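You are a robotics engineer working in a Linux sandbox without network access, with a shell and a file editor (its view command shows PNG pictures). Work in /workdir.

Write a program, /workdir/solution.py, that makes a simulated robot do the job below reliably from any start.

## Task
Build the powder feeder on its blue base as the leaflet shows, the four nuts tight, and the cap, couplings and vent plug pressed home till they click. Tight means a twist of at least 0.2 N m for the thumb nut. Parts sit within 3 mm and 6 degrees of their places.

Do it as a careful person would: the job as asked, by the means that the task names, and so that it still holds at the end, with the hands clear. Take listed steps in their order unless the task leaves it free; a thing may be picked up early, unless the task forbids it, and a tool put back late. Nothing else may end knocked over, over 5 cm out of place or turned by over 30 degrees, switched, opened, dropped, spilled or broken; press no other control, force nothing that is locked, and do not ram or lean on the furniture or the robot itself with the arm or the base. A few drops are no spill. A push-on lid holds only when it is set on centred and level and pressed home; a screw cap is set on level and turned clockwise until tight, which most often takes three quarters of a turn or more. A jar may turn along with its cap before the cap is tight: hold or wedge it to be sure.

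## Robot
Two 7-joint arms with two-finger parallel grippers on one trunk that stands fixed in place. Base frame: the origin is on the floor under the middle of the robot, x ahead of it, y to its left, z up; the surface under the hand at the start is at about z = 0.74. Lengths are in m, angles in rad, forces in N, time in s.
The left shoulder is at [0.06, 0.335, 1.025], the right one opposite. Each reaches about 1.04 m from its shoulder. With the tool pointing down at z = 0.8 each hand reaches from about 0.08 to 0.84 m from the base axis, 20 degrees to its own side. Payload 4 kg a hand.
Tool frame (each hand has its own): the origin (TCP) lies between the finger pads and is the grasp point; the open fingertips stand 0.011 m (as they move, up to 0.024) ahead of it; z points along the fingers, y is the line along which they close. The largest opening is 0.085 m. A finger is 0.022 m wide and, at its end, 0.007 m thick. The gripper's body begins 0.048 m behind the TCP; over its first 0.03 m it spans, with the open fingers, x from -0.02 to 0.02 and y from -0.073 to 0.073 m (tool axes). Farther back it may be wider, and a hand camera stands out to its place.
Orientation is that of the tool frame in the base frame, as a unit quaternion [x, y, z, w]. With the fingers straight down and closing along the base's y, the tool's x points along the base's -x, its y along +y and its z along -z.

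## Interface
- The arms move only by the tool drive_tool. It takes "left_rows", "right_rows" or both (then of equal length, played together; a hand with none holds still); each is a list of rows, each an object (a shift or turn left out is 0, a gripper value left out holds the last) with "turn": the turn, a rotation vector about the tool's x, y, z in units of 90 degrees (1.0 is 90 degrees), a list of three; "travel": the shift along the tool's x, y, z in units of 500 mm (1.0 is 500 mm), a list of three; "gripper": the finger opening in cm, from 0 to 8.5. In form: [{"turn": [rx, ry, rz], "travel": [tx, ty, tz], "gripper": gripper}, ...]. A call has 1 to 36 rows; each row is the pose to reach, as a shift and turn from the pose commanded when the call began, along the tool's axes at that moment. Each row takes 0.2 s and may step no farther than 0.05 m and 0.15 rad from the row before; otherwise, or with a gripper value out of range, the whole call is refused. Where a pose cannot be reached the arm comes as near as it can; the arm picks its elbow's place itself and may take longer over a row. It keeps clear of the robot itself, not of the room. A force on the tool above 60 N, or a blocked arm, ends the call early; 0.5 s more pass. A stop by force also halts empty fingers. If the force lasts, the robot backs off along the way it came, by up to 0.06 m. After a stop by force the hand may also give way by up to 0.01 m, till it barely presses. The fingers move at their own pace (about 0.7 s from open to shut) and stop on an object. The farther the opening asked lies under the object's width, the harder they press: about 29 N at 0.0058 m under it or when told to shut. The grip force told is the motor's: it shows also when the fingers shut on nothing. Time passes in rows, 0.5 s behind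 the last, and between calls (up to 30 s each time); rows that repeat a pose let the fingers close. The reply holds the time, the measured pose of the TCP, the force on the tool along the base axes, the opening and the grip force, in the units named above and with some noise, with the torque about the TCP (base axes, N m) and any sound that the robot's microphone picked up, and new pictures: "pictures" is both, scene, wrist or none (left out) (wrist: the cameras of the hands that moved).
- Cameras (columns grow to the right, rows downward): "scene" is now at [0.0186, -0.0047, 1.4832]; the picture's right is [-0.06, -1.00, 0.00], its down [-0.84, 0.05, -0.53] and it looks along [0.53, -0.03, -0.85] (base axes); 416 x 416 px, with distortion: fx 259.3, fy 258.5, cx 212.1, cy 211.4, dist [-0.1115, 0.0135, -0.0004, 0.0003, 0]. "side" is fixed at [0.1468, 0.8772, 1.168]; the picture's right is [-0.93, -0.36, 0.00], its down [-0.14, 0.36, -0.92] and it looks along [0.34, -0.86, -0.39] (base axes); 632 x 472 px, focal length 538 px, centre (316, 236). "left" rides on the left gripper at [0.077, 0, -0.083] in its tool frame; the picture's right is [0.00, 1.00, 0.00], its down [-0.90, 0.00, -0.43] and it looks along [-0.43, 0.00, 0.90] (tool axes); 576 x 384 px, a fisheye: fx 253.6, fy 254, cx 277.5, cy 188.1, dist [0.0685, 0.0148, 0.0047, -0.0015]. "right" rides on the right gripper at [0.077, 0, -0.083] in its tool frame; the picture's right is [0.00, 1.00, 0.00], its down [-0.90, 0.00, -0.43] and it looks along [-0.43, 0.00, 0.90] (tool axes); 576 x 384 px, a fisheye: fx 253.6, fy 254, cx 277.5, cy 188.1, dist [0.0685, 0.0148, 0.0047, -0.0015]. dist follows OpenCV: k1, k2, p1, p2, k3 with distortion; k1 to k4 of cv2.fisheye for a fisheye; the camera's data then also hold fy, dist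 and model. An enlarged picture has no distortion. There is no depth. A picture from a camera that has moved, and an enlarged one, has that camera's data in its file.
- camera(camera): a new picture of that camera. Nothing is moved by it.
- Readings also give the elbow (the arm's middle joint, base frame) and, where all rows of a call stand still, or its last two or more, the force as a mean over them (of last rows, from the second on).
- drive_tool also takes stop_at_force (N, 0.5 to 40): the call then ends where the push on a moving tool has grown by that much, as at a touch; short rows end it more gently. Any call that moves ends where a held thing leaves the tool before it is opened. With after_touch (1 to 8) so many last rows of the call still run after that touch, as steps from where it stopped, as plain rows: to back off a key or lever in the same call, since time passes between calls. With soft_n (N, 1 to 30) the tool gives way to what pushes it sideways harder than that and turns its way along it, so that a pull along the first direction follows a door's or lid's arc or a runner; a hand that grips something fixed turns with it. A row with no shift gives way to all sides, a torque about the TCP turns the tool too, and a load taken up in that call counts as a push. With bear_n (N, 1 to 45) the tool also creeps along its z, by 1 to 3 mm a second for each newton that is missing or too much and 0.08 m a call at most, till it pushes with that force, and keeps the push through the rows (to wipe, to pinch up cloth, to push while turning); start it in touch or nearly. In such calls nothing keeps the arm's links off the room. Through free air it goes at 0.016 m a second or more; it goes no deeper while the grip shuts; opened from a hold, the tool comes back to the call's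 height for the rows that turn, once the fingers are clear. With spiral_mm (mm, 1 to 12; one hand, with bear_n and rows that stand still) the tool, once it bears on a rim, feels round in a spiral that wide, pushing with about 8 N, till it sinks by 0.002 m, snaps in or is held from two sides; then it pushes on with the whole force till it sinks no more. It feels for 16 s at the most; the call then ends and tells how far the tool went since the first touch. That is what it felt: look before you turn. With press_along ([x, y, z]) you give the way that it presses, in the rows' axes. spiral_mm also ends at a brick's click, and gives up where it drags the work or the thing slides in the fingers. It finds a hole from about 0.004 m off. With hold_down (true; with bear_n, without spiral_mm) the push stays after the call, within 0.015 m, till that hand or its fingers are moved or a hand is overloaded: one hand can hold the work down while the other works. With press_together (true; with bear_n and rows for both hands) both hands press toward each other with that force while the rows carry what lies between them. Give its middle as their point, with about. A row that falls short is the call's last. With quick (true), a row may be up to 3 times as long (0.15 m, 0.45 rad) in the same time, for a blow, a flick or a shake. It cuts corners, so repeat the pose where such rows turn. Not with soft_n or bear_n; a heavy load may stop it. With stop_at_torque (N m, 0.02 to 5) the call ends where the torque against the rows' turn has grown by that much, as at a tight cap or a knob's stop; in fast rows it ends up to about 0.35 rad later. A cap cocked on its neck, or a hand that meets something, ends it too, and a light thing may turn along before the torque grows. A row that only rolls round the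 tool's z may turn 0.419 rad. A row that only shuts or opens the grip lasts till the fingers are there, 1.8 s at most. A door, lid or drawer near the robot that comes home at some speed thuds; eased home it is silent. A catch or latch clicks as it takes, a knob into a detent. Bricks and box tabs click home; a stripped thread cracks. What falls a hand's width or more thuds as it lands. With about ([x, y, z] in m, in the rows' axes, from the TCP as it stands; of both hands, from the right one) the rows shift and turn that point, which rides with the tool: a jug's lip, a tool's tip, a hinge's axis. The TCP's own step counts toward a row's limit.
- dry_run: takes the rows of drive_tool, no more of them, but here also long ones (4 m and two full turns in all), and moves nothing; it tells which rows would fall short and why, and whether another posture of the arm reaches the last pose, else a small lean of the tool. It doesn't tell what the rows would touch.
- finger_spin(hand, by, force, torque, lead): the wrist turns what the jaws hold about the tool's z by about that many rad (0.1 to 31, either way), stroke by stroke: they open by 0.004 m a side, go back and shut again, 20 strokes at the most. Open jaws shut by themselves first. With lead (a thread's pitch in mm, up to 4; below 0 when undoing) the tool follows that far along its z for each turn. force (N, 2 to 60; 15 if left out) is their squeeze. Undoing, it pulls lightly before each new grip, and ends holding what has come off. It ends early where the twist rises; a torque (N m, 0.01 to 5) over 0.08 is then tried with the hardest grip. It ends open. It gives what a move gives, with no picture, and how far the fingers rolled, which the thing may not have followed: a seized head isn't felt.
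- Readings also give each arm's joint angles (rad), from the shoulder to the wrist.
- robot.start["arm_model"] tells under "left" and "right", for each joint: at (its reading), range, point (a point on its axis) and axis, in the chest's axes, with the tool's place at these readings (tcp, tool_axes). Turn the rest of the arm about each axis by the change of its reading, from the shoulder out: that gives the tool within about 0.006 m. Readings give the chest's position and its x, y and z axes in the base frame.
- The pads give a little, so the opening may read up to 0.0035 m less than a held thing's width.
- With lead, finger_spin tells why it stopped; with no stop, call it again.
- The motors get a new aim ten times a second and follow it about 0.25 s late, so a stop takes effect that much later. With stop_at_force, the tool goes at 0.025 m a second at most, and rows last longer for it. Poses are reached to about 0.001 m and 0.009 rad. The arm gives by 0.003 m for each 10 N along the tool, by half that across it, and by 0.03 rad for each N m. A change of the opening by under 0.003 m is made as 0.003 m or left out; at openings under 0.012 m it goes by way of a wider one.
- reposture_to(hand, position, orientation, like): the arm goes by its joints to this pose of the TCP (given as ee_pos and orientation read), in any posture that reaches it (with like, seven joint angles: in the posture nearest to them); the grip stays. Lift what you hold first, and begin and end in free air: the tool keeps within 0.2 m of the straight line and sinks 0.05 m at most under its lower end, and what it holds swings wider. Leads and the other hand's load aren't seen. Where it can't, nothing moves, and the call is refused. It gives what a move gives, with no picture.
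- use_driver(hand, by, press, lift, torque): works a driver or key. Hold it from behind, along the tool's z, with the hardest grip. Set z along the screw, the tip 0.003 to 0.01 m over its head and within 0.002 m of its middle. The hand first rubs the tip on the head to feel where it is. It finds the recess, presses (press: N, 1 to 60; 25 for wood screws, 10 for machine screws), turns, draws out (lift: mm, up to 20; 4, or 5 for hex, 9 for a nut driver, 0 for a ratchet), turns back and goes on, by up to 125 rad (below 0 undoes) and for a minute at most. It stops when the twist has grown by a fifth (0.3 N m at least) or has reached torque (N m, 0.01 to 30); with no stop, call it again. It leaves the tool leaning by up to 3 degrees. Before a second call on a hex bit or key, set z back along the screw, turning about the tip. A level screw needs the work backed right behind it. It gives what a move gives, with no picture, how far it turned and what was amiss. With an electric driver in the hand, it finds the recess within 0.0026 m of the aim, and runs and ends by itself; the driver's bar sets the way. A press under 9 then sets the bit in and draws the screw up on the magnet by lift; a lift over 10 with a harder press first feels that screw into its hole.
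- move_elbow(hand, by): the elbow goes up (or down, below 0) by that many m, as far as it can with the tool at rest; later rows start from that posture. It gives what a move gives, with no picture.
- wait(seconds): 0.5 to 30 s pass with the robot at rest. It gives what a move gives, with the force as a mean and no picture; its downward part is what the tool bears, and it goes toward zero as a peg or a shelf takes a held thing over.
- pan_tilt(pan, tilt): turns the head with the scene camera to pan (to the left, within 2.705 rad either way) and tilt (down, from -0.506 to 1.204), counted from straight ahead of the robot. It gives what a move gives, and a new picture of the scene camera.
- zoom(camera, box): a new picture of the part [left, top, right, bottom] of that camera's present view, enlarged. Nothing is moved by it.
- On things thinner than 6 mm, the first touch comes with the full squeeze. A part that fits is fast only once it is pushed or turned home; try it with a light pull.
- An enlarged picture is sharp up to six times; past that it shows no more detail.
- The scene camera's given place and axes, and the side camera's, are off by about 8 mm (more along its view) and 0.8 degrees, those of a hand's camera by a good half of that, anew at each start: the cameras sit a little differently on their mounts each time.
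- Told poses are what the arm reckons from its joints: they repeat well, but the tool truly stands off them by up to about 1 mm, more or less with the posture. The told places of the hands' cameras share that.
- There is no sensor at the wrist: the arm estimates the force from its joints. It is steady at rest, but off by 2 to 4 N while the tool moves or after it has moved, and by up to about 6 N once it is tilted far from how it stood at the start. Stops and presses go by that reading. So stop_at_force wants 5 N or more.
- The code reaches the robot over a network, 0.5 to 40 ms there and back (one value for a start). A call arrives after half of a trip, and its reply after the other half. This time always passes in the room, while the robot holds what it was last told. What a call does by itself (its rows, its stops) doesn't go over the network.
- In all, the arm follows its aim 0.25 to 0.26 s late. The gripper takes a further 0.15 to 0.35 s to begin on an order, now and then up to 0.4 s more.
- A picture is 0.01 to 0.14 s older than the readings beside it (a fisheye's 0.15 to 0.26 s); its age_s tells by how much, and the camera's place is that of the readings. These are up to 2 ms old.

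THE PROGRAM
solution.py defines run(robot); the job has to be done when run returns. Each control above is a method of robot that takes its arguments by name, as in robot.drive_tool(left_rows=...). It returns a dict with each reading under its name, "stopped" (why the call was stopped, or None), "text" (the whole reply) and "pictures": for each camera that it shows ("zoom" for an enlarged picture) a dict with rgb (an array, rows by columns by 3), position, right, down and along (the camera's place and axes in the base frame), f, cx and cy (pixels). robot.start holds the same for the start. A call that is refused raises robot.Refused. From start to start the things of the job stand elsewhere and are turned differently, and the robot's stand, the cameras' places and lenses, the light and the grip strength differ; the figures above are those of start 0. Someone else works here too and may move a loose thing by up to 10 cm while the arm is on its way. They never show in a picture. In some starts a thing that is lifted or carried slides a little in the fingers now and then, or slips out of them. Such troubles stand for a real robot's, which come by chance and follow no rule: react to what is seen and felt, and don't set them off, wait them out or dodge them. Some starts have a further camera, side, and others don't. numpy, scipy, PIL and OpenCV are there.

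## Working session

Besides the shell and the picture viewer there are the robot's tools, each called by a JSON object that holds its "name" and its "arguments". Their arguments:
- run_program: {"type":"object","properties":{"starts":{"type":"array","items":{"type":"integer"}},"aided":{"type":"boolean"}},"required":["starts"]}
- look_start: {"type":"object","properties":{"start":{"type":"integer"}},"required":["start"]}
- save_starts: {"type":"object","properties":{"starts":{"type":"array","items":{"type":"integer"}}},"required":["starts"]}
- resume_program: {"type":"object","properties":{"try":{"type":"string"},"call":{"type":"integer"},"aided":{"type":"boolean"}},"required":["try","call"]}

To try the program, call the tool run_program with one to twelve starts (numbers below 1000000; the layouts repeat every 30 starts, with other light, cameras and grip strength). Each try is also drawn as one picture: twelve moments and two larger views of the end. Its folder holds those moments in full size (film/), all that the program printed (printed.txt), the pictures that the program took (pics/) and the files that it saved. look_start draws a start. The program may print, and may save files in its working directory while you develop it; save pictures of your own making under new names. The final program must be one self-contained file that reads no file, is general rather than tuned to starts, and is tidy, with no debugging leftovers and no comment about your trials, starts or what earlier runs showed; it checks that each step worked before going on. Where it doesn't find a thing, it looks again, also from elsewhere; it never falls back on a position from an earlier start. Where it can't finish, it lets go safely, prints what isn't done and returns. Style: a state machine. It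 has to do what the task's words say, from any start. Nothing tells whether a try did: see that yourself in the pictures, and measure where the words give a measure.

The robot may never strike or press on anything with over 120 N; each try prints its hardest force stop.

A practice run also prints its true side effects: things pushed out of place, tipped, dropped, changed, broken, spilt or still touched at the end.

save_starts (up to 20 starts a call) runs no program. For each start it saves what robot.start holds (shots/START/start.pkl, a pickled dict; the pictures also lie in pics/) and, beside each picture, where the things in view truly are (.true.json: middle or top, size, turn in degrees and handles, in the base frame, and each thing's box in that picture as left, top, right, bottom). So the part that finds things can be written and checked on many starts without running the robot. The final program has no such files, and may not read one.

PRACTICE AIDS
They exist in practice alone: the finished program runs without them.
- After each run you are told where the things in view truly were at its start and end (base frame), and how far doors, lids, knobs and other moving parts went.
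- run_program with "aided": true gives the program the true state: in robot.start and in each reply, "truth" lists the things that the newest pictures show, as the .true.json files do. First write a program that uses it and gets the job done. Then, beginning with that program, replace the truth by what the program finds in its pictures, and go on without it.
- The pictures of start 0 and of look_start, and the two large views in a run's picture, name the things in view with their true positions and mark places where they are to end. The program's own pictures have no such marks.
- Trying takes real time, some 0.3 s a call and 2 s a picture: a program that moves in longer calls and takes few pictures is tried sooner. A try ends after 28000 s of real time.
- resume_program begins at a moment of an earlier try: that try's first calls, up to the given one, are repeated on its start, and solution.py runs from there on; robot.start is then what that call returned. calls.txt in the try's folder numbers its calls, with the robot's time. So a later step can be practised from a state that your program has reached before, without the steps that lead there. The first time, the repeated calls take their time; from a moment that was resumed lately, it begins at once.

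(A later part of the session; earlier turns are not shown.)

{"name": "run_program", "arguments": {"starts": [153,124,125,126,127,128,129,130,131,132,133,134]}}

```text
start 153: the program ran to its end; ended at 3108 s after 1731 calls; force stops 0; side effects: feeder vent on the floor; picture: runs/029_start153/film.png
truly, at the start (base frame, m): feeder drive base middle [0.575, -0.072, 0.793], turned -90.0 degrees; glide ring middle [0.687, 0.388, 0.745], turned 40.0 degrees; metering disc middle [0.454, 0.299, 0.749], turned 32.0 degrees; chamber ring middle [0.66, 0.191, 0.766], turned -100.0 degrees; chamber cover middle [0.493, 0.129, 0.756], turned -84.0 degrees; white spreader shoe middle [0.797, -0.095, 0.767], turned 115.0 degrees; black suction shoe middle [0.582, -0.31, 0.767], turned -40.0 degrees; hopper funnel middle [0.42, -0.042, 0.768], turned 174.0 degrees; stirrer cone middle [0.505, -0.285, 0.776], turned 66.0 degrees; sight tube middle [0.71, -0.005, 0.768], turned -2.0 degrees; powder sieve middle [0.436, -0.384, 0.75], turned -119.0 degrees; hopper lid middle [0.552, -0.375, 0.75], turned -91.0 degrees; red hub cap middle [0.381, -0.144, 0.747], turned 138.0 degrees; thumb nut middle [0.525, -0.219, 0.747], turned 87.0 degrees; thumb nut middle [0.747, -0.114, 0.747], turned 172.0 degrees; thumb nut middle [0.514, -0.472, 0.747], turned 5.0 degrees
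truly, at the end (base frame, m): feeder drive base middle [0.575, -0.072, 0.793], turned -90.0 degrees; glide ring middle [0.576, -0.055, 0.78], turned -35.0 degrees; metering disc middle [0.576, -0.054, 0.794], turned -91.0 degrees; chamber ring middle [0.575, -0.055, 0.796], turned -161.0 degrees; chamber cover middle [0.575, -0.054, 0.838], turned -90.0 degrees; white spreader shoe middle [0.572, -0.018, 0.819], turned 90.0 degrees; black suction shoe middle [0.571, -0.09, 0.819], turned -92.0 degrees; hopper funnel middle [0.605, -0.054, 0.863], turned -170.0 degrees; stirrer cone middle [0.605, -0.054, 0.878], turned 65.0 degrees; sight tube middle [0.606, -0.054, 0.909], turned 27.0 degrees; powder sieve middle [0.606, -0.055, 0.937], turned -30.0 degrees; hopper lid middle [0.606, -0.055, 0.949], turned -76.0 degrees; red hub cap middle [0.576, -0.054, 0.812], turned 179.0 degrees; thumb nut middle [0.522, 0.0, 0.839], turned 87.0 degrees; thumb nut middle [0.521, -0.108, 0.839], turned -179.0 degrees; thumb nut middle [0.629, -0.109, 0.839], turned -5.0 degrees
Setback in align: the green coupling slipped out of the fingers
Setback in search: not found: vent plug
Setback in make_room: the vent plug is not seen where it was
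Setback in make_room: the vent plug is not where it was
Setback in inspect: the vent plug is not where it was
Setback in search: not found: vent plug
Setback in search: not found: vent plug
Setback in search: not found: vent plug
Not done: vent plug

start 124: the program ran to its end; ended at 2087 s after 1038 calls; force stops 0; side effects: none; picture: runs/029_start124/film.png
truly, at the start (base frame, m): feeder drive base middle [0.559, 0.129, 0.793], turned 101.0 degrees; glide ring middle [0.588, 0.518, 0.745], turned 113.0 degrees; metering disc middle [0.464, 0.558, 0.749], turned -26.0 degrees; chamber ring middle [0.678, 0.348, 0.766], turned -58.0 degrees; chamber cover middle [0.47, 0.341, 0.756], turned 121.0 degrees; white spreader shoe middle [0.538, -0.081, 0.767], turned -71.0 degrees; black suction shoe middle [0.578, -0.046, 0.753], turned 10.0 degrees; hopper funnel middle [0.735, -0.015, 0.768], turned 107.0 degrees; stirrer cone middle [0.413, 0.046, 0.776], turned -152.0 degrees; sight tube middle [0.722, 0.505, 0.768], turned 67.0 degrees; powder sieve middle [0.74, 0.082, 0.75], turned 148.0 degrees; hopper lid middle [0.486, -0.176, 0.75], turned -26.0 degrees; red hub cap middle [0.733, 0.234, 0.747], turned 71.0 degrees; thumb nut middle [0.557, -0.279, 0.747], turned 130.0 degrees; thumb nut middle [0.495, -0.292, 0.747], turned -66.0 degrees; thumb nut middle [0.436, 0.1, 0.747], turned 142.0 degrees
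truly, at the end (base frame, m): feeder drive base middle [0.559, 0.129, 0.793], turned 101.0 degrees; glide ring middle [0.562, 0.11, 0.78], turned 49.0 degrees; metering disc middle [0.562, 0.111, 0.794], turned -79.0 degrees; chamber ring middle [0.562, 0.111, 0.796], turned -106.0 degrees; chamber cover middle [0.562, 0.111, 0.838], turned 101.0 degrees; white spreader shoe middle [0.574, 0.077, 0.819], turned -80.0 degrees; black suction shoe middle [0.559, 0.147, 0.819], turned 103.0 degrees; hopper funnel middle [0.534, 0.105, 0.863], turned 42.0 degrees; stirrer cone middle [0.534, 0.105, 0.878], turned -132.0 degrees; sight tube middle [0.534, 0.105, 0.909], turned 33.0 degrees; powder sieve middle [0.534, 0.105, 0.937], turned 145.0 degrees; hopper lid middle [0.533, 0.105, 0.949], turned 1.0 degrees; red hub cap middle [0.562, 0.111, 0.812], turned 66.0 degrees; thumb nut middle [0.499, 0.153, 0.839], turned 104.0 degrees; thumb nut middle [0.605, 0.174, 0.839], turned -21.0 degrees; thumb nut middle [0.626, 0.069, 0.839], turned -119.0 degrees
The feeder is built.

start 125: the program ran to its end; ended at 2093 s after 1068 calls; force stops 0; side effects: none; picture: runs/029_start125/film.png
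truly, at the start (base frame, m): feeder drive base middle [0.61, 0.095, 0.793], turned -92.0 degrees; glide ring middle [0.656, 0.447, 0.745], turned 111.0 degrees; metering disc middle [0.491, 0.541, 0.749], turned 81.0 degrees; chamber ring middle [0.706, 0.303, 0.766], turned 94.0 degrees; chamber cover middle [0.546, 0.289, 0.756], turned 177.0 degrees; white spreader shoe middle [0.738, 0.055, 0.767], turned 11.0 degrees; black suction shoe middle [0.485, -0.161, 0.767], turned -176.0 degrees; hopper funnel middle [0.785, -0.133, 0.768], turned 178.0 degrees; stirrer cone middle [0.772, 0.157, 0.776], turned -47.0 degrees; sight tube middle [0.687, 0.623, 0.768], turned 163.0 degrees; powder sieve middle [0.864, -0.277, 0.75], turned -32.0 degrees; hopper lid middle [0.625, -0.284, 0.75], turned -126.0 degrees; red hub cap middle [0.455, -0.081, 0.747], turned 58.0 degrees; thumb nut middle [0.489, 0.032, 0.747], turned 87.0 degrees; thumb nut middle [0.57, -0.083, 0.747], turned 159.0 degrees; thumb nut middle [0.491, 0.184, 0.747], turned -21.0 degrees
truly, at the end (base frame, m): feeder drive base middle [0.611, 0.095, 0.793], turned -92.0 degrees; glide ring middle [0.611, 0.113, 0.78], turned 94.0 degrees; metering disc middle [0.611, 0.112, 0.794], turned 88.0 degrees; chamber ring middle [0.611, 0.113, 0.796], turned 108.0 degrees; chamber cover middle [0.612, 0.113, 0.838], turned -92.0 degrees; white spreader shoe middle [0.609, 0.149, 0.819], turned -92.0 degrees; black suction shoe middle [0.606, 0.077, 0.819], turned -91.0 degrees; hopper funnel middle [0.642, 0.112, 0.863], turned -168.0 degrees; stirrer cone middle [0.642, 0.112, 0.878], turned -63.0 degrees; sight tube middle [0.642, 0.112, 0.909], turned 117.0 degrees; powder sieve middle [0.643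, 0.112, 0.937], turned 11.0 degrees; hopper lid middle [0.643, 0.113, 0.949], turned 100.0 degrees; red hub cap middle [0.611, 0.113, 0.812], turned 85.0 degrees; thumb nut middle [0.664, 0.057, 0.839], turned 4.0 degrees; thumb nut middle [0.559, 0.168, 0.839], turned 159.0 degrees; thumb nut middle [0.667, 0.165, 0.839], turned 31.0 degrees
Setback in align: the nut slipped out of the fingers
Setback in align: the lid slipped out of the fingers
The feeder is built.

start 126: the program ran to its end; ended at 1941 s after 985 calls; force stops 0; side effects: none; picture: runs/029_start126/film.png
truly, at the start (base frame, m): feeder drive base middle [0.554, -0.07, 0.793], turned -91.0 degrees; glide ring middle [0.572, 0.307, 0.745], turned -168.0 degrees; metering disc middle [0.444, 0.353, 0.749], turned -73.0 degrees; chamber ring middle [0.672, 0.15, 0.766], turned -99.0 degrees; chamber cover middle [0.452, 0.126, 0.756], turned 102.0 degrees; white spreader shoe middle [0.756, -0.229, 0.767], turned 172.0 degrees; black suction shoe middle [0.41, -0.471, 0.767], turned -20.0 degrees; hopper funnel middle [0.568, -0.211, 0.768], turned 4.0 degrees; stirrer cone middle [0.495, -0.199, 0.776], turned -49.0 degrees; sight tube middle [0.674, 0.325, 0.768], turned -117.0 degrees; powder sieve middle [0.498, -0.347, 0.75], turned -130.0 degrees; hopper lid middle [0.643, -0.538, 0.75], turned -42.0 degrees; red hub cap middle [0.529, -0.281, 0.747], turned -108.0 degrees; thumb nut middle [0.417, -0.161, 0.747], turned -49.0 degrees; thumb nut middle [0.556, -0.486, 0.747], turned 9.0 degrees; thumb nut middle [0.699, -0.095, 0.747], turned 62.0 degrees
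truly, at the end (base frame, m): feeder drive base middle [0.554, -0.07, 0.793], turned -91.0 degrees; glide ring middle [0.554, -0.052, 0.78], turned 131.0 degrees; metering disc middle [0.554, -0.052, 0.794], turned 179.0 degrees; chamber ring middle [0.554, -0.052, 0.796], turned -87.0 degrees; chamber cover middle [0.554, -0.051, 0.838], turned -91.0 degrees; white spreader shoe middle [0.551, -0.015, 0.819], turned 90.0 degrees; black suction shoe middle [0.549, -0.087, 0.819], turned -90.0 degrees; hopper funnel middle [0.584, -0.052, 0.863], turned 18.0 degrees; stirrer cone middle [0.584, -0.052, 0.878], turned -35.0 degrees; sight tube middle [0.585, -0.052, 0.909], turned -149.0 degrees; powder sieve middle [0.584, -0.052, 0.937], turned -41.0 degrees; hopper lid middle [0.584, -0.052, 0.949], turned 2.0 degrees; red hub cap middle [0.554, -0.052, 0.812], turned -123.0 degrees; thumb nut middle [0.499, -0.105, 0.839], turned -44.0 degrees; thumb nut middle [0.501, 0.003, 0.839], turned 39.0 degrees; thumb nut middle [0.607, -0.107, 0.839], turned 24.0 degrees
Setback in inspect: the sight tube is not where it was
The feeder is built.

start 127: the program ran to its end; ended at 2131 s after 1006 calls; force stops 0; side effects: none; picture: runs/029_start127/film.png
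truly, at the start (base frame, m): feeder drive base middle [0.455, -0.042, 0.793], turned -1.0 degrees; glide ring middle [0.359, 0.439, 0.745], turned 150.0 degrees; metering disc middle [0.365, 0.345, 0.749], turned -90.0 degrees; chamber ring middle [0.558, 0.212, 0.766], turned -31.0 degrees; chamber cover middle [0.344, 0.213, 0.756], turned -89.0 degrees; white spreader shoe middle [0.445, -0.162, 0.767], turned -110.0 degrees; black suction shoe middle [0.449, -0.267, 0.767], turned -141.0 degrees; hopper funnel middle [0.68, -0.138, 0.768], turned -132.0 degrees; stirrer cone middle [0.586, -0.118, 0.776], turned -109.0 degrees; sight tube middle [0.536, 0.376, 0.768], turned 93.0 degrees; powder sieve middle [0.674, -0.396, 0.75], turned -32.0 degrees; hopper lid middle [0.377, -0.216, 0.75], turned -105.0 degrees; red hub cap middle [0.307, -0.3, 0.747], turned -118.0 degrees; thumb nut middle [0.376, 0.11, 0.747], turned -90.0 degrees; thumb nut middle [0.462, -0.436, 0.747], turned -23.0 degrees; thumb nut middle [0.29, -0.194, 0.747], turned 75.0 degrees
truly, at the end (base frame, m): feeder drive base middle [0.456, -0.043, 0.793], turned -1.0 degrees; glide ring middle [0.438, -0.043, 0.78], turned 58.0 degrees; metering disc middle [0.438, -0.042, 0.794], turned 180.0 degrees; chamber ring middle [0.438, -0.042, 0.796], turned -77.0 degrees; chamber cover middle [0.438, -0.042, 0.838], turned -1.0 degrees; white spreader shoe middle [0.402, -0.046, 0.819], turned -1.0 degrees; black suction shoe middle [0.474, -0.047, 0.819], turned 179.0 degrees; hopper funnel middle [0.438, -0.012, 0.863], turned -104.0 degrees; stirrer cone middle [0.438, -0.012, 0.878], turned -81.0 degrees; sight tube middle [0.439, -0.012, 0.909], turned 46.0 degrees; powder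 sieve middle [0.439, -0.012, 0.937], turned 27.0 degrees; hopper lid middle [0.44, -0.012, 0.949], turned -61.0 degrees; red hub cap middle [0.438, -0.042, 0.812], turned -90.0 degrees; thumb nut middle [0.382, -0.095, 0.839], turned -121.0 degrees; thumb nut middle [0.385, 0.013, 0.839], turned -35.0 degrees; thumb nut middle [0.49, -0.097, 0.839], turned 65.0 degrees
The feeder is built.

start 128: the program ran to its end; ended at 2053 s after 1378 calls; force stops 0; side effects: feeder glide on the floor; picture: runs/029_start128/film.png
truly, at the start (base frame, m): feeder drive base middle [0.585, -0.068, 0.793], turned -90.0 degrees; glide ring middle [0.386, 0.293, 0.745], turned -48.0 degrees; metering disc middle [0.52, 0.348, 0.749], turned 114.0 degrees; chamber ring middle [0.674, 0.138, 0.766], turned -63.0 degrees; chamber cover middle [0.476, 0.138, 0.756], turned 22.0 degrees; white spreader shoe middle [0.534, -0.26, 0.767], turned -77.0 degrees; black suction shoe middle [0.397, -0.507, 0.767], turned 21.0 degrees; hopper funnel middle [0.727, -0.069, 0.768], turned -38.0 degrees; stirrer cone middle [0.403, -0.339, 0.776], turned -3.0 degrees; sight tube middle [0.637, 0.331, 0.768], turned -11.0 degrees; powder sieve middle [0.683, -0.513, 0.75], turned 29.0 degrees; hopper lid middle [0.811, -0.339, 0.75], turned 4.0 degrees; red hub cap middle [0.424, -0.244, 0.747], turned 127.0 degrees; thumb nut middle [0.452, 0.013, 0.747], turned -132.0 degrees; thumb nut middle [0.424, -0.179, 0.747], turned 152.0 degrees; thumb nut middle [0.42, -0.123, 0.747], turned 56.0 degrees
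truly, at the end (base frame, m): feeder drive base middle [0.585, -0.068, 0.793], turned -90.0 degrees; glide ring middle [-0.242, 0.17, 0.005], turned -113.0 degrees; metering disc middle [0.52, 0.348, 0.749], turned 114.0 degrees; chamber ring middle [0.674, 0.138, 0.766], turned -63.0 degrees; chamber cover middle [0.476, 0.138, 0.756], turned 22.0 degrees; white spreader shoe middle [0.534, -0.26, 0.767], turned -77.0 degrees; black suction shoe middle [0.397, -0.507, 0.767], turned 21.0 degrees; hopper funnel middle [0.727, -0.069, 0.768], turned -38.0 degrees; stirrer cone middle [0.403, -0.339, 0.776], turned -3.0 degrees; sight tube middle [0.637, 0.331, 0.768], turned -11.0 degrees; powder sieve middle [0.683, -0.513, 0.75], turned 29.0 degrees; hopper lid middle [0.811, -0.339, 0.75], turned 4.0 degrees; red hub cap middle [0.424, -0.244, 0.747], turned 127.0 degrees; thumb nut middle [0.452, 0.013, 0.747], turned -132.0 degrees; thumb nut middle [0.424, -0.179, 0.747], turned 152.0 degrees; thumb nut middle [0.42, -0.123, 0.747], turned 56.0 degrees
Setback in align: the glide ring slipped out of the fingers
Setback in search: not found: glide ring
Setback in inspect: the glide ring is not where it was
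Setback in search: not found: glide ring
Setback in inspect: the glide ring is not where it was
Setback in search: not found: glide ring
Setback in inspect: the glide ring is not where it was
Setback in search: not found: glide ring
Setback in inspect: the glide ring is not where it was
Setback in search: not found: glide ring
Setback in make_room: the glide ring is not where it was
Setback in search: not found: glide ring
Not done: glide ring, disc, cap, chamber ring, cover, nut, black shoe, white shoe, yellow coupling, green coupling, vent plug, funnel, stirrer, sight tube, sieve, lid

start 129: the program ran to its end; ended at 1876 s after 958 calls; force stops 0; side effects: none; picture: runs/029_start129/film.png
truly, at the start (base frame, m): feeder drive base middle [0.384, 0.112, 0.793], turned 94.0 degrees; glide ring middle [0.538, 0.43, 0.745], turned 81.0 degrees; metering disc middle [0.314, 0.535, 0.749], turned -137.0 degrees; chamber ring middle [0.496, 0.311, 0.766], turned 170.0 degrees; chamber cover middle [0.299, 0.303, 0.756], turned -81.0 degrees; white spreader shoe middle [0.726, -0.149, 0.767], turned 65.0 degrees; black suction shoe middle [0.485, -0.334, 0.767], turned -120.0 degrees; hopper funnel middle [0.545, 0.138, 0.768], turned -18.0 degrees; stirrer cone middle [0.419, -0.053, 0.776], turned 93.0 degrees; sight tube middle [0.435, 0.487, 0.768], turned -11.0 degrees; powder sieve middle [0.353, -0.25, 0.75], turned -114.0 degrees; hopper lid middle [0.644, -0.326, 0.75], turned 66.0 degrees; red hub cap middle [0.304, -0.038, 0.747], turned -83.0 degrees; thumb nut middle [0.306, -0.144, 0.747], turned -50.0 degrees; thumb nut middle [0.322, -0.349, 0.747], turned -9.0 degrees; thumb nut middle [0.251, 0.025, 0.747], turned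 -51.0 degrees
truly, at the end (base frame, m): feeder drive base middle [0.384, 0.113, 0.793], turned 94.0 degrees; glide ring middle [0.385, 0.095, 0.78], turned -6.0 degrees; metering disc middle [0.385, 0.095, 0.794], turned 94.0 degrees; chamber ring middle [0.385, 0.095, 0.796], turned 144.0 degrees; chamber cover middle [0.385, 0.095, 0.838], turned 94.0 degrees; white spreader shoe middle [0.392, 0.06, 0.819], turned 94.0 degrees; black suction shoe middle [0.387, 0.131, 0.819], turned -85.0 degrees; hopper funnel middle [0.355, 0.093, 0.863], turned 1.0 degrees; stirrer cone middle [0.355, 0.093, 0.878], turned 96.0 degrees; sight tube middle [0.356, 0.093, 0.909], turned -67.0 degrees; powder sieve middle [0.356, 0.093, 0.937], turned -81.0 degrees; hopper lid middle [0.356, 0.094, 0.949], turned 115.0 degrees; red hub cap middle [0.385, 0.095, 0.812], turned -81.0 degrees; thumb nut middle [0.442, 0.044, 0.839], turned -43.0 degrees; thumb nut middle [0.335, 0.037, 0.839], turned 75.0 degrees; thumb nut middle [0.435, 0.152, 0.839], turned -74.0 degrees
Setback in pick: the fingers did not close on the nut
Setback in inspect: the nut is not where it was
The feeder is built.

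start 130: the program ran to its end; ended at 2319 s after 1178 calls; force stops 0; side effects: none; picture: runs/029_start130/film.png
truly, at the start (base frame, m): feeder drive base middle [0.611, 0.042, 0.793], turned -92.0 degrees; glide ring middle [0.578, 0.445, 0.745], turned -105.0 degrees; metering disc middle [0.459, 0.413, 0.749], turned 71.0 degrees; chamber ring middle [0.695, 0.273, 0.766], turned -83.0 degrees; chamber cover middle [0.457, 0.255, 0.756], turned -107.0 degrees; white spreader shoe middle [0.77, 0.111, 0.767], turned 69.0 degrees; black suction shoe middle [0.474, -0.25, 0.767], turned -75.0 degrees; hopper funnel middle [0.783, -0.064, 0.768], turned 113.0 degrees; stirrer cone middle [0.419, -0.205, 0.776], turned -24.0 degrees; sight tube middle [0.694, 0.446, 0.768], turned -109.0 degrees; powder sieve middle [0.567, -0.207, 0.75], turned -168.0 degrees; hopper lid middle [0.824, -0.29, 0.75], turned -143.0 degrees; red hub cap middle [0.402, 0.05, 0.747], turned 44.0 degrees; thumb nut middle [0.452, -0.366, 0.747], turned -83.0 degrees; thumb nut middle [0.528, -0.082, 0.747], turned -18.0 degrees; thumb nut middle [0.505, -0.167, 0.747], turned -178.0 degrees
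truly, at the end (base frame, m): feeder drive base middle [0.611, 0.042, 0.793], turned -92.0 degrees; glide ring middle [0.611, 0.06, 0.78], turned -121.0 degrees; metering disc middle [0.612, 0.06, 0.794], turned -2.0 degrees; chamber ring middle [0.611, 0.06, 0.796], turned -85.0 degrees; chamber cover middle [0.612, 0.06, 0.838], turned -92.0 degrees; white spreader shoe middle [0.609, 0.096, 0.819], turned 88.0 degrees; black suction shoe middle [0.607, 0.024, 0.819], turned -93.0 degrees; hopper funnel middle [0.643, 0.059, 0.863], turned 141.0 degrees; stirrer cone middle [0.643, 0.059, 0.878], turned 71.0 degrees; sight tube middle [0.642, 0.059, 0.909], turned -141.0 degrees; powder sieve middle [0.642, 0.058, 0.937], turned 173.0 degrees; hopper lid middle [0.643, 0.059, 0.949], turned -100.0 degrees; red hub cap middle [0.611, 0.06, 0.812], turned 28.0 degrees; thumb nut middle [0.667, 0.113, 0.839], turned -80.0 degrees; thumb nut middle [0.559, 0.116, 0.839], turned -6.0 degrees; thumb nut middle [0.664, 0.005, 0.839], turned 143.0 degrees
Setback in align: the cover slipped out of the fingers
Setback in pick: the green coupling is not seen where it was
Setback in inspect: the green coupling is not where it was
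Setback in align: the stirrer slipped out of the fingers
Setback in insert: the stirrer stays 4 mm above its seat
Setback in insert: the stirrer stays 4 mm above its seat
Setback in align: the stirrer slipped out of the fingers
Setback in insert: the stirrer stays 3 mm above its seat
The feeder is built.

start 131: the program ran to its end; ended at 2012 s after 1009 calls; force stops 0; side effects: none; picture: runs/029_start131/film.png
truly, at the start (base frame, m): feeder drive base middle [0.484, -0.057, 0.793], turned 101.0 degrees; glide ring middle [0.52, 0.344, 0.745], turned -74.0 degrees; metering disc middle [0.293, 0.259, 0.749], turned 32.0 degrees; chamber ring middle [0.544, 0.19, 0.766], turned -80.0 degrees; chamber cover middle [0.293, 0.073, 0.756], turned -92.0 degrees; white spreader shoe middle [0.628, -0.334, 0.767], turned -77.0 degrees; black suction shoe middle [0.544, -0.476, 0.767], turned -117.0 degrees; hopper funnel middle [0.31, -0.483, 0.768], turned -179.0 degrees; stirrer cone middle [0.262, -0.12, 0.776], turned 133.0 degrees; sight tube middle [0.364, 0.402, 0.768], turned -51.0 degrees; powder sieve middle [0.631, -0.196, 0.75], turned 167.0 degrees; hopper lid middle [0.715, -0.357, 0.75], turned 53.0 degrees; red hub cap middle [0.603, 0.077, 0.747], turned -89.0 degrees; thumb nut middle [0.303, -0.385, 0.747], turned -13.0 degrees; thumb nut middle [0.373, -0.33, 0.747], turned 143.0 degrees; thumb nut middle [0.335, -0.067, 0.747], turned 118.0 degrees
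truly, at the end (base frame, m): feeder drive base middle [0.484, -0.057, 0.793], turned 101.0 degrees; glide ring middle [0.488, -0.075, 0.78], turned -138.0 degrees; metering disc middle [0.488, -0.074, 0.794], turned 11.0 degrees; chamber ring middle [0.488, -0.075, 0.796], turned -130.0 degrees; chamber cover middle [0.488, -0.074, 0.838], turned 101.0 degrees; white spreader shoe middle [0.499, -0.109, 0.819], turned -78.0 degrees; black suction shoe middle [0.486, -0.038, 0.819], turned -78.0 degrees; hopper funnel middle [0.459, -0.08, 0.863], turned -123.0 degrees; stirrer cone middle [0.459, -0.08, 0.878], turned 113.0 degrees; sight tube middle [0.459, -0.08, 0.909], turned -115.0 degrees; powder sieve middle [0.46, -0.08, 0.937], turned 178.0 degrees; hopper lid middle [0.46, -0.079, 0.949], turned 93.0 degrees; red hub cap middle [0.488, -0.075, 0.812], turned -123.0 degrees; thumb nut middle [0.531, -0.012, 0.839], turned -40.0 degrees; thumb nut middle [0.445, -0.138, 0.839], turned 105.0 degrees; thumb nut middle [0.551, -0.118, 0.839], turned 83.0 degrees
The feeder is built.

start 132: the program ran to its end; ended at 1980 s after 977 calls; force stops 0; side effects: none; picture: runs/029_start132/film.png
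truly, at the start (base frame, m): feeder drive base middle [0.403, 0.16, 0.793], turned 24.0 degrees; glide ring middle [0.426, 0.56, 0.745], turned -106.0 degrees; metering disc middle [0.319, 0.631, 0.749], turned 105.0 degrees; chamber ring middle [0.532, 0.369, 0.766], turned -176.0 degrees; chamber cover middle [0.315, 0.355, 0.756], turned 4.0 degrees; white spreader shoe middle [0.678, 0.086, 0.767], turned -107.0 degrees; black suction shoe middle [0.358, -0.277, 0.767], turned -175.0 degrees; hopper funnel middle [0.527, -0.034, 0.773], turned -90.0 degrees; stirrer cone middle [0.284, -0.142, 0.776], turned 54.0 degrees; sight tube middle [0.233, 0.481, 0.768], turned -170.0 degrees; powder sieve middle [0.323, -0.058, 0.75], turned -13.0 degrees; hopper lid middle [0.697, -0.045, 0.75], turned -133.0 degrees; red hub cap middle [0.286, -0.258, 0.747], turned -87.0 degrees; thumb nut middle [0.551, 0.185, 0.747], turned 90.0 degrees; thumb nut middle [0.244, 0.226, 0.747], turned 81.0 degrees; thumb nut middle [0.39, -0.043, 0.747], turned 32.0 degrees
truly, at the end (base frame, m): feeder drive base middle [0.402, 0.16, 0.793], turned 23.0 degrees; glide ring middle [0.386, 0.152, 0.78], turned 173.0 degrees; metering disc middle [0.386, 0.153, 0.794], turned 24.0 degrees; chamber ring middle [0.385, 0.153, 0.796], turned 133.0 degrees; chamber cover middle [0.386, 0.153, 0.838], turned 24.0 degrees; white spreader shoe middle [0.355, 0.134, 0.819], turned -156.0 degrees; black suction shoe middle [0.42, 0.163, 0.819], turned -157.0 degrees; hopper funnel middle [0.374, 0.18, 0.863], turned -66.0 degrees; stirrer cone middle [0.374, 0.18, 0.878], turned -13.0 degrees; sight tube middle [0.374, 0.18, 0.909], turned 93.0 degrees; powder sieve middle [0.373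, 0.18, 0.937], turned 26.0 degrees; hopper lid middle [0.374, 0.18, 0.949], turned -95.0 degrees; red hub cap middle [0.386, 0.153, 0.812], turned 177.0 degrees; thumb nut middle [0.358, 0.082, 0.839], turned 39.0 degrees; thumb nut middle [0.315, 0.181, 0.839], turned 2.0 degrees; thumb nut middle [0.414, 0.224, 0.839], turned 30.0 degrees
Setback in pick: the nut is not seen where it was
Setback in inspect: the nut is not where it was
The feeder is built.

start 133: the program ran to its end; ended at 1957 s after 987 calls; force stops 0; side effects: none; picture: runs/029_start133/film.png
truly, at the start (base frame, m): feeder drive base middle [0.504, 0.006, 0.793], turned -172.0 degrees; glide ring middle [0.333, 0.422, 0.745], turned 44.0 degrees; metering disc middle [0.317, 0.1, 0.749], turned -85.0 degrees; chamber ring middle [0.501, 0.237, 0.766], turned -86.0 degrees; chamber cover middle [0.346, 0.259, 0.756], turned -83.0 degrees; white spreader shoe middle [0.365, -0.22, 0.767], turned -115.0 degrees; black suction shoe middle [0.421, -0.205, 0.767], turned -103.0 degrees; hopper funnel middle [0.68, 0.034, 0.768], turned -18.0 degrees; stirrer cone middle [0.505, 0.122, 0.776], turned 178.0 degrees; sight tube middle [0.618, 0.456, 0.768], turned -118.0 degrees; powder sieve middle [0.294, -0.409, 0.75], turned 170.0 degrees; hopper lid middle [0.393, -0.333, 0.75], turned -74.0 degrees; red hub cap middle [0.673, -0.291, 0.747], turned 150.0 degrees; thumb nut middle [0.373, -0.081, 0.747], turned -99.0 degrees; thumb nut middle [0.313, -0.128, 0.747], turned 177.0 degrees; thumb nut middle [0.391, -0.401, 0.747], turned 106.0 degrees
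truly, at the end (base frame, m): feeder drive base middle [0.504, 0.006, 0.793], turned -172.0 degrees; glide ring middle [0.522, 0.009, 0.78], turned -38.0 degrees; metering disc middle [0.522, 0.009, 0.794], turned -172.0 degrees; chamber ring middle [0.522, 0.009, 0.796], turned -48.0 degrees; chamber cover middle [0.522, 0.01, 0.838], turned -172.0 degrees; white spreader shoe middle [0.557, 0.019, 0.819], turned 10.0 degrees; black suction shoe middle [0.485, 0.008, 0.819], turned 9.0 degrees; hopper funnel middle [0.527, -0.02, 0.863], turned -39.0 degrees; stirrer cone middle [0.527, -0.02, 0.878], turned -174.0 degrees; sight tube middle [0.527, -0.02, 0.909], turned -169.0 degrees; powder sieve middle [0.528, -0.02, 0.937], turned -62.0 degrees; hopper lid middle [0.528, -0.021, 0.949], turned -20.0 degrees; red hub cap middle [0.522, 0.009, 0.812], turned -157.0 degrees; thumb nut middle [0.476, -0.052, 0.839], turned -114.0 degrees; thumb nut middle [0.568, 0.07, 0.839], turned -164.0 degrees; thumb nut middle [0.583, -0.037, 0.839], turned 87.0 degrees
The feeder is built.

start 134: the program ran to its end; ended at 1965 s after 974 calls; force stops 0; side effects: none; picture: runs/029_start134/film.png
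truly, at the start (base frame, m): feeder drive base middle [0.643, 0.094, 0.793], turned 96.0 degrees; glide ring middle [0.779, 0.444, 0.745], turned 168.0 degrees; metering disc middle [0.583, 0.49, 0.749], turned 28.0 degrees; chamber ring middle [0.663, 0.279, 0.766], turned -95.0 degrees; chamber cover middle [0.477, 0.298, 0.756], turned 175.0 degrees; white spreader shoe middle [0.82, -0.188, 0.767], turned 76.0 degrees; black suction shoe middle [0.59, -0.059, 0.767], turned -28.0 degrees; hopper funnel middle [0.801, -0.096, 0.768], turned -110.0 degrees; stirrer cone middle [0.643, -0.325, 0.776], turned 5.0 degrees; sight tube middle [0.688, 0.446, 0.768], turned 94.0 degrees; powder sieve middle [0.483, 0.09, 0.75], turned -138.0 degrees; hopper lid middle [0.582, -0.159, 0.75], turned 88.0 degrees; red hub cap middle [0.489, 0.021, 0.747], turned 166.0 degrees; thumb nut middle [0.497, -0.24, 0.747], turned -45.0 degrees; thumb nut middle [0.466, -0.05, 0.747], turned -61.0 degrees; thumb nut middle [0.503, -0.334, 0.747], turned -171.0 degrees
truly, at the end (base frame, m): feeder drive base middle [0.643, 0.094, 0.793], turned 96.0 degrees; glide ring middle [0.645, 0.076, 0.78], turned 174.0 degrees; metering disc middle [0.645, 0.076, 0.794], turned 6.0 degrees; chamber ring middle [0.644, 0.076, 0.796], turned -89.0 degrees; chamber cover middle [0.645, 0.076, 0.838], turned 96.0 degrees; white spreader shoe middle [0.653, 0.041, 0.819], turned 95.0 degrees; black suction shoe middle [0.645, 0.112, 0.819], turned 96.0 degrees; hopper funnel middle [0.615, 0.073, 0.863], turned -74.0 degrees; stirrer cone middle [0.615, 0.073, 0.878], turned -4.0 degrees; sight tube middle [0.614, 0.073, 0.909], turned 55.0 degrees; powder sieve middle [0.614, 0.073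, 0.937], turned -132.0 degrees; hopper lid middle [0.615, 0.073, 0.949], turned 95.0 degrees; red hub cap middle [0.645, 0.076, 0.812], turned -158.0 degrees; thumb nut middle [0.693, 0.135, 0.839], turned -36.0 degrees; thumb nut middle [0.704, 0.028, 0.839], turned -43.0 degrees; thumb nut middle [0.596, 0.017, 0.839], turned 170.0 degrees
The feeder is built.
```

```bash
cd /workdir; ls runs/029_start153 runs/029_start153/film; cat dev/zooms.py; grep -c zoom runs/029_start153/calls.txt; grep -n "finger_spin" runs/029_start153/calls.txt | awk '{print $1,$2}' | tr '\n' ' '
```

```text
runs/029_start153:
calls.txt
film
film.png
pics
printed.txt
solution.py

runs/029_start153/film:
00_0s.png
01_52s.png
02_119s.png
03_187s.png
04_290s.png
05_564s.png
06_1101s.png
07_1454s.png
08_1810s.png
09_2228s.png
10_2602s.png
11_3108s.png
"""zooms.py RUN START CALL0 CALL1 cols scale: montage of the zoom pictures between two calls"""
exec(open('/workdir/dev/devlib.py').read())
run,s,c0,c1,cols=map(int,sys.argv[1:6]); d0=f'/workdir/runs/{run:03d}_start{s}'
C=[l.split() for l in open(d0+'/calls.txt') if l.split()[-1]=='zoom']
F=sorted(glob.glob(d0+'/pics/*_zoom.png'),key=lambda f:int(os.path.basename(f).split('_')[0]))
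ims=[label(cv2.resize(np.array(Image.open(f).convert('RGB')),None,fx=float(sys.argv[6]),fy=float(sys.argv[6]),interpolation=cv2.INTER_AREA),f'{c[0]} {c[1]}s') for c,f in zip(C,F) if c0<=int(c[0])<=c1]
print(len(ims)); tile(ims,cols)
732
271:271 390.3 276:276 464.9 311:311 563.8 316:316 638.6 321:321 691.6 355:355 789.5 360:360 850.7 365:365 906.2 422:422 1038.8 427:427 1101.0 432:432 1168.2 447:447 1212.4 463:463 1242.7 479:479 1267.5 496:496 1300.6 512:512 1327.2 527:527 1350.0 543:543 1374.1 
```

View /workdir/runs/029_start153/film.png

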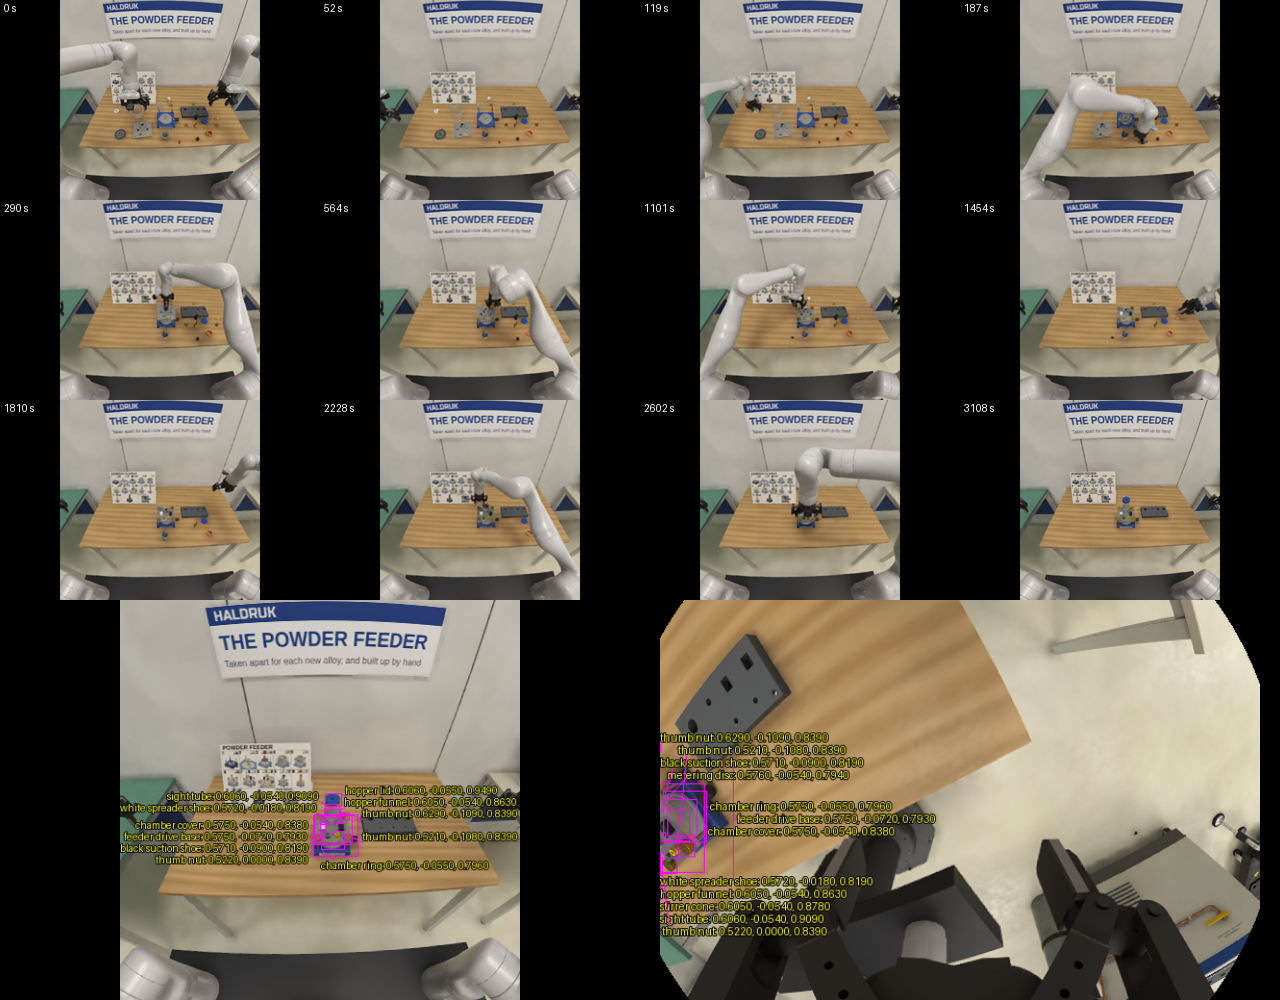

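```bash
cd /workdir && python dev/zooms.py 29 153 366 420 7 0.32 && cp /tmp/m.png /tmp/m1.png; awk '$2>1450 && $2<1720 {printf "%s:%s:%s ", $1,$2,substr($4,1,1)}' runs/029_start153/calls.txt
```

```text
16
606:1453.8:d 607:1454.8:w 608:1454.8:z 609:1457.3:d 610:1458.3:w 611:1458.3:z 612:1460.5:d 613:1462.2:d 614:1463.5:d 615:1464.5:w 616:1464.5:z 617:1465.7:d 618:1470.8:d 619:1471.5:d 620:1472.5:w 621:1472.5:z 622:1472.5:z 623:1475.1:d 624:1476.1:w 625:1476.1:z 626:1476.3:z 627:1476.3:z 628:1477.6:d 629:1478.3:d 630:1479.2:d 631:1480.3:d 632:1481.4:d 633:1482.8:d 634:1488.0:d 635:1489.0:w 636:1489.0:z 637:1491.2:d 638:1492.2:w 639:1492.2:z 640:1493.7:d 641:1495.8:d 642:1496.9:d 643:1497.9:w 644:1497.9:z 645:1499.1:d 646:1503.0:d 647:1504.0:w 648:1504.0:z 649:1504.0:z 650:1505.8:d 651:1506.8:w 652:1506.8:z 653:1507.1:z 654:1507.1:z 655:1508.5:d 656:1509.2:d 657:1510.2:d 658:1511.8:d 659:1514.7:d 660:1516.3:d 661:1517.7:d 662:1518.7:w 663:1518.7:z 664:1548.6:d 665:1550.8:d 666:1551.8:w 667:1551.8:z 668:1554.3:d 669:1555.3:w 670:1555.3:z 671:1556.8:d 672:1558.5:d 673:1559.8:d 674:1560.8:w 675:1560.8:z 676:1562.0:d 677:1567.3:d 678:1568.4:d 679:1569.5:d 680:1575.3:d 681:1578.5:d 682:1579.5:w 683:1579.5:z 684:1579.5:z 685:1579.5:z 686:1579.5:z 687:1587.5:d 688:1588.5:w 689:1588.5:z 690:1588.6:z 691:1588.6:z 692:1588.6:z 693:1594.4:d 694:1595.4:w 695:1595.4:z 696:1595.5:z 697:1595.5:z 698:1595.5:z 699:1604.8:d 700:1605.8:w 701:1605.8:z 702:1605.8:z 703:1605.8:z 704:1605.9:z 705:1611.2:d 706:1612.2:w 707:1612.2:z 708:1612.2:z 709:1612.3:z 710:1612.3:z 711:1617.4:d 712:1618.1:d 713:1625.7:r 714:1626.5:d 715:1627.5:w 716:1627.5:z 717:1627.5:z 718:1627.6:z 719:1627.6:z 720:1632.0:d 721:1632.8:d 722:1639.6:r 723:1640.3:d 724:1641.3:w 725:1641.3:z 726:1641.3:z 727:1641.3:z 728:1641.3:z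 729:1648.5:d 730:1652.4:d 731:1653.4:w 732:1653.4:z 733:1653.4:z 734:1653.5:z 735:1653.5:z 736:1663.5:d 737:1665.0:d 738:1665.7:d 739:1669.1:r 740:1669.8:d 741:1670.8:w 742:1670.8:z 743:1670.8:z 744:1670.8:z 745:1670.8:z 746:1676.4:d 747:1677.4:w 748:1677.4:z 749:1677.4:z 750:1677.4:z 751:1677.4:z 752:1685.0:d 753:1686.0:w 754:1686.0:z 755:1686.0:z 756:1686.0:z 757:1686.0:z 758:1691.7:d 759:1695.8:d 760:1696.8:w 761:1696.8:z 762:1696.8:z 763:1696.9:z 764:1696.9:z 765:1706.7:d 766:1709.3:d 767:1710.3:w 768:1710.3:z 769:1710.4:z 770:1710.4:z 771:1710.4:z 772:1715.9:d 773:1718.6:d 774:1719.6:w 775:1719.6:z 776:1719.6:z 777:1719.6:z 778:1719.6:z 
```

View /tmp/m1.png

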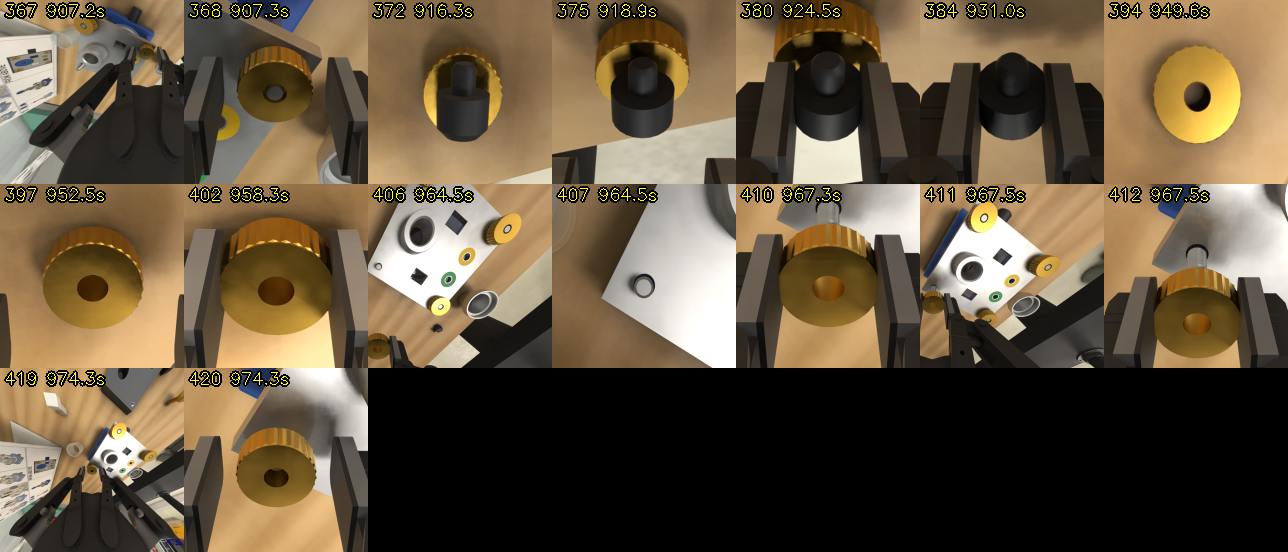

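```bash
cd /workdir && python - <<'EOF'
from PIL import Image
import numpy as np
F=['05_564s','06_1101s','07_1454s','08_1810s']
ims=[Image.open(f'runs/029_start153/film/{f}.png').convert('RGB') for f in F]
print(ims[0].size)
w,h=ims[0].size
ims=[np.array(i.crop((int(w*.2),int(h*.42),int(w*.85),int(h*.8))).resize((650,380),Image.BICUBIC)) for i in ims]
Image.fromarray(np.vstack([np.hstack(ims[:2]),np.hstack(ims[2:])])).save('/tmp/m1.png')
EOF
python dev/zooms.py 29 153 660 720 7 0.34
```

```text
(640, 400)
28
```

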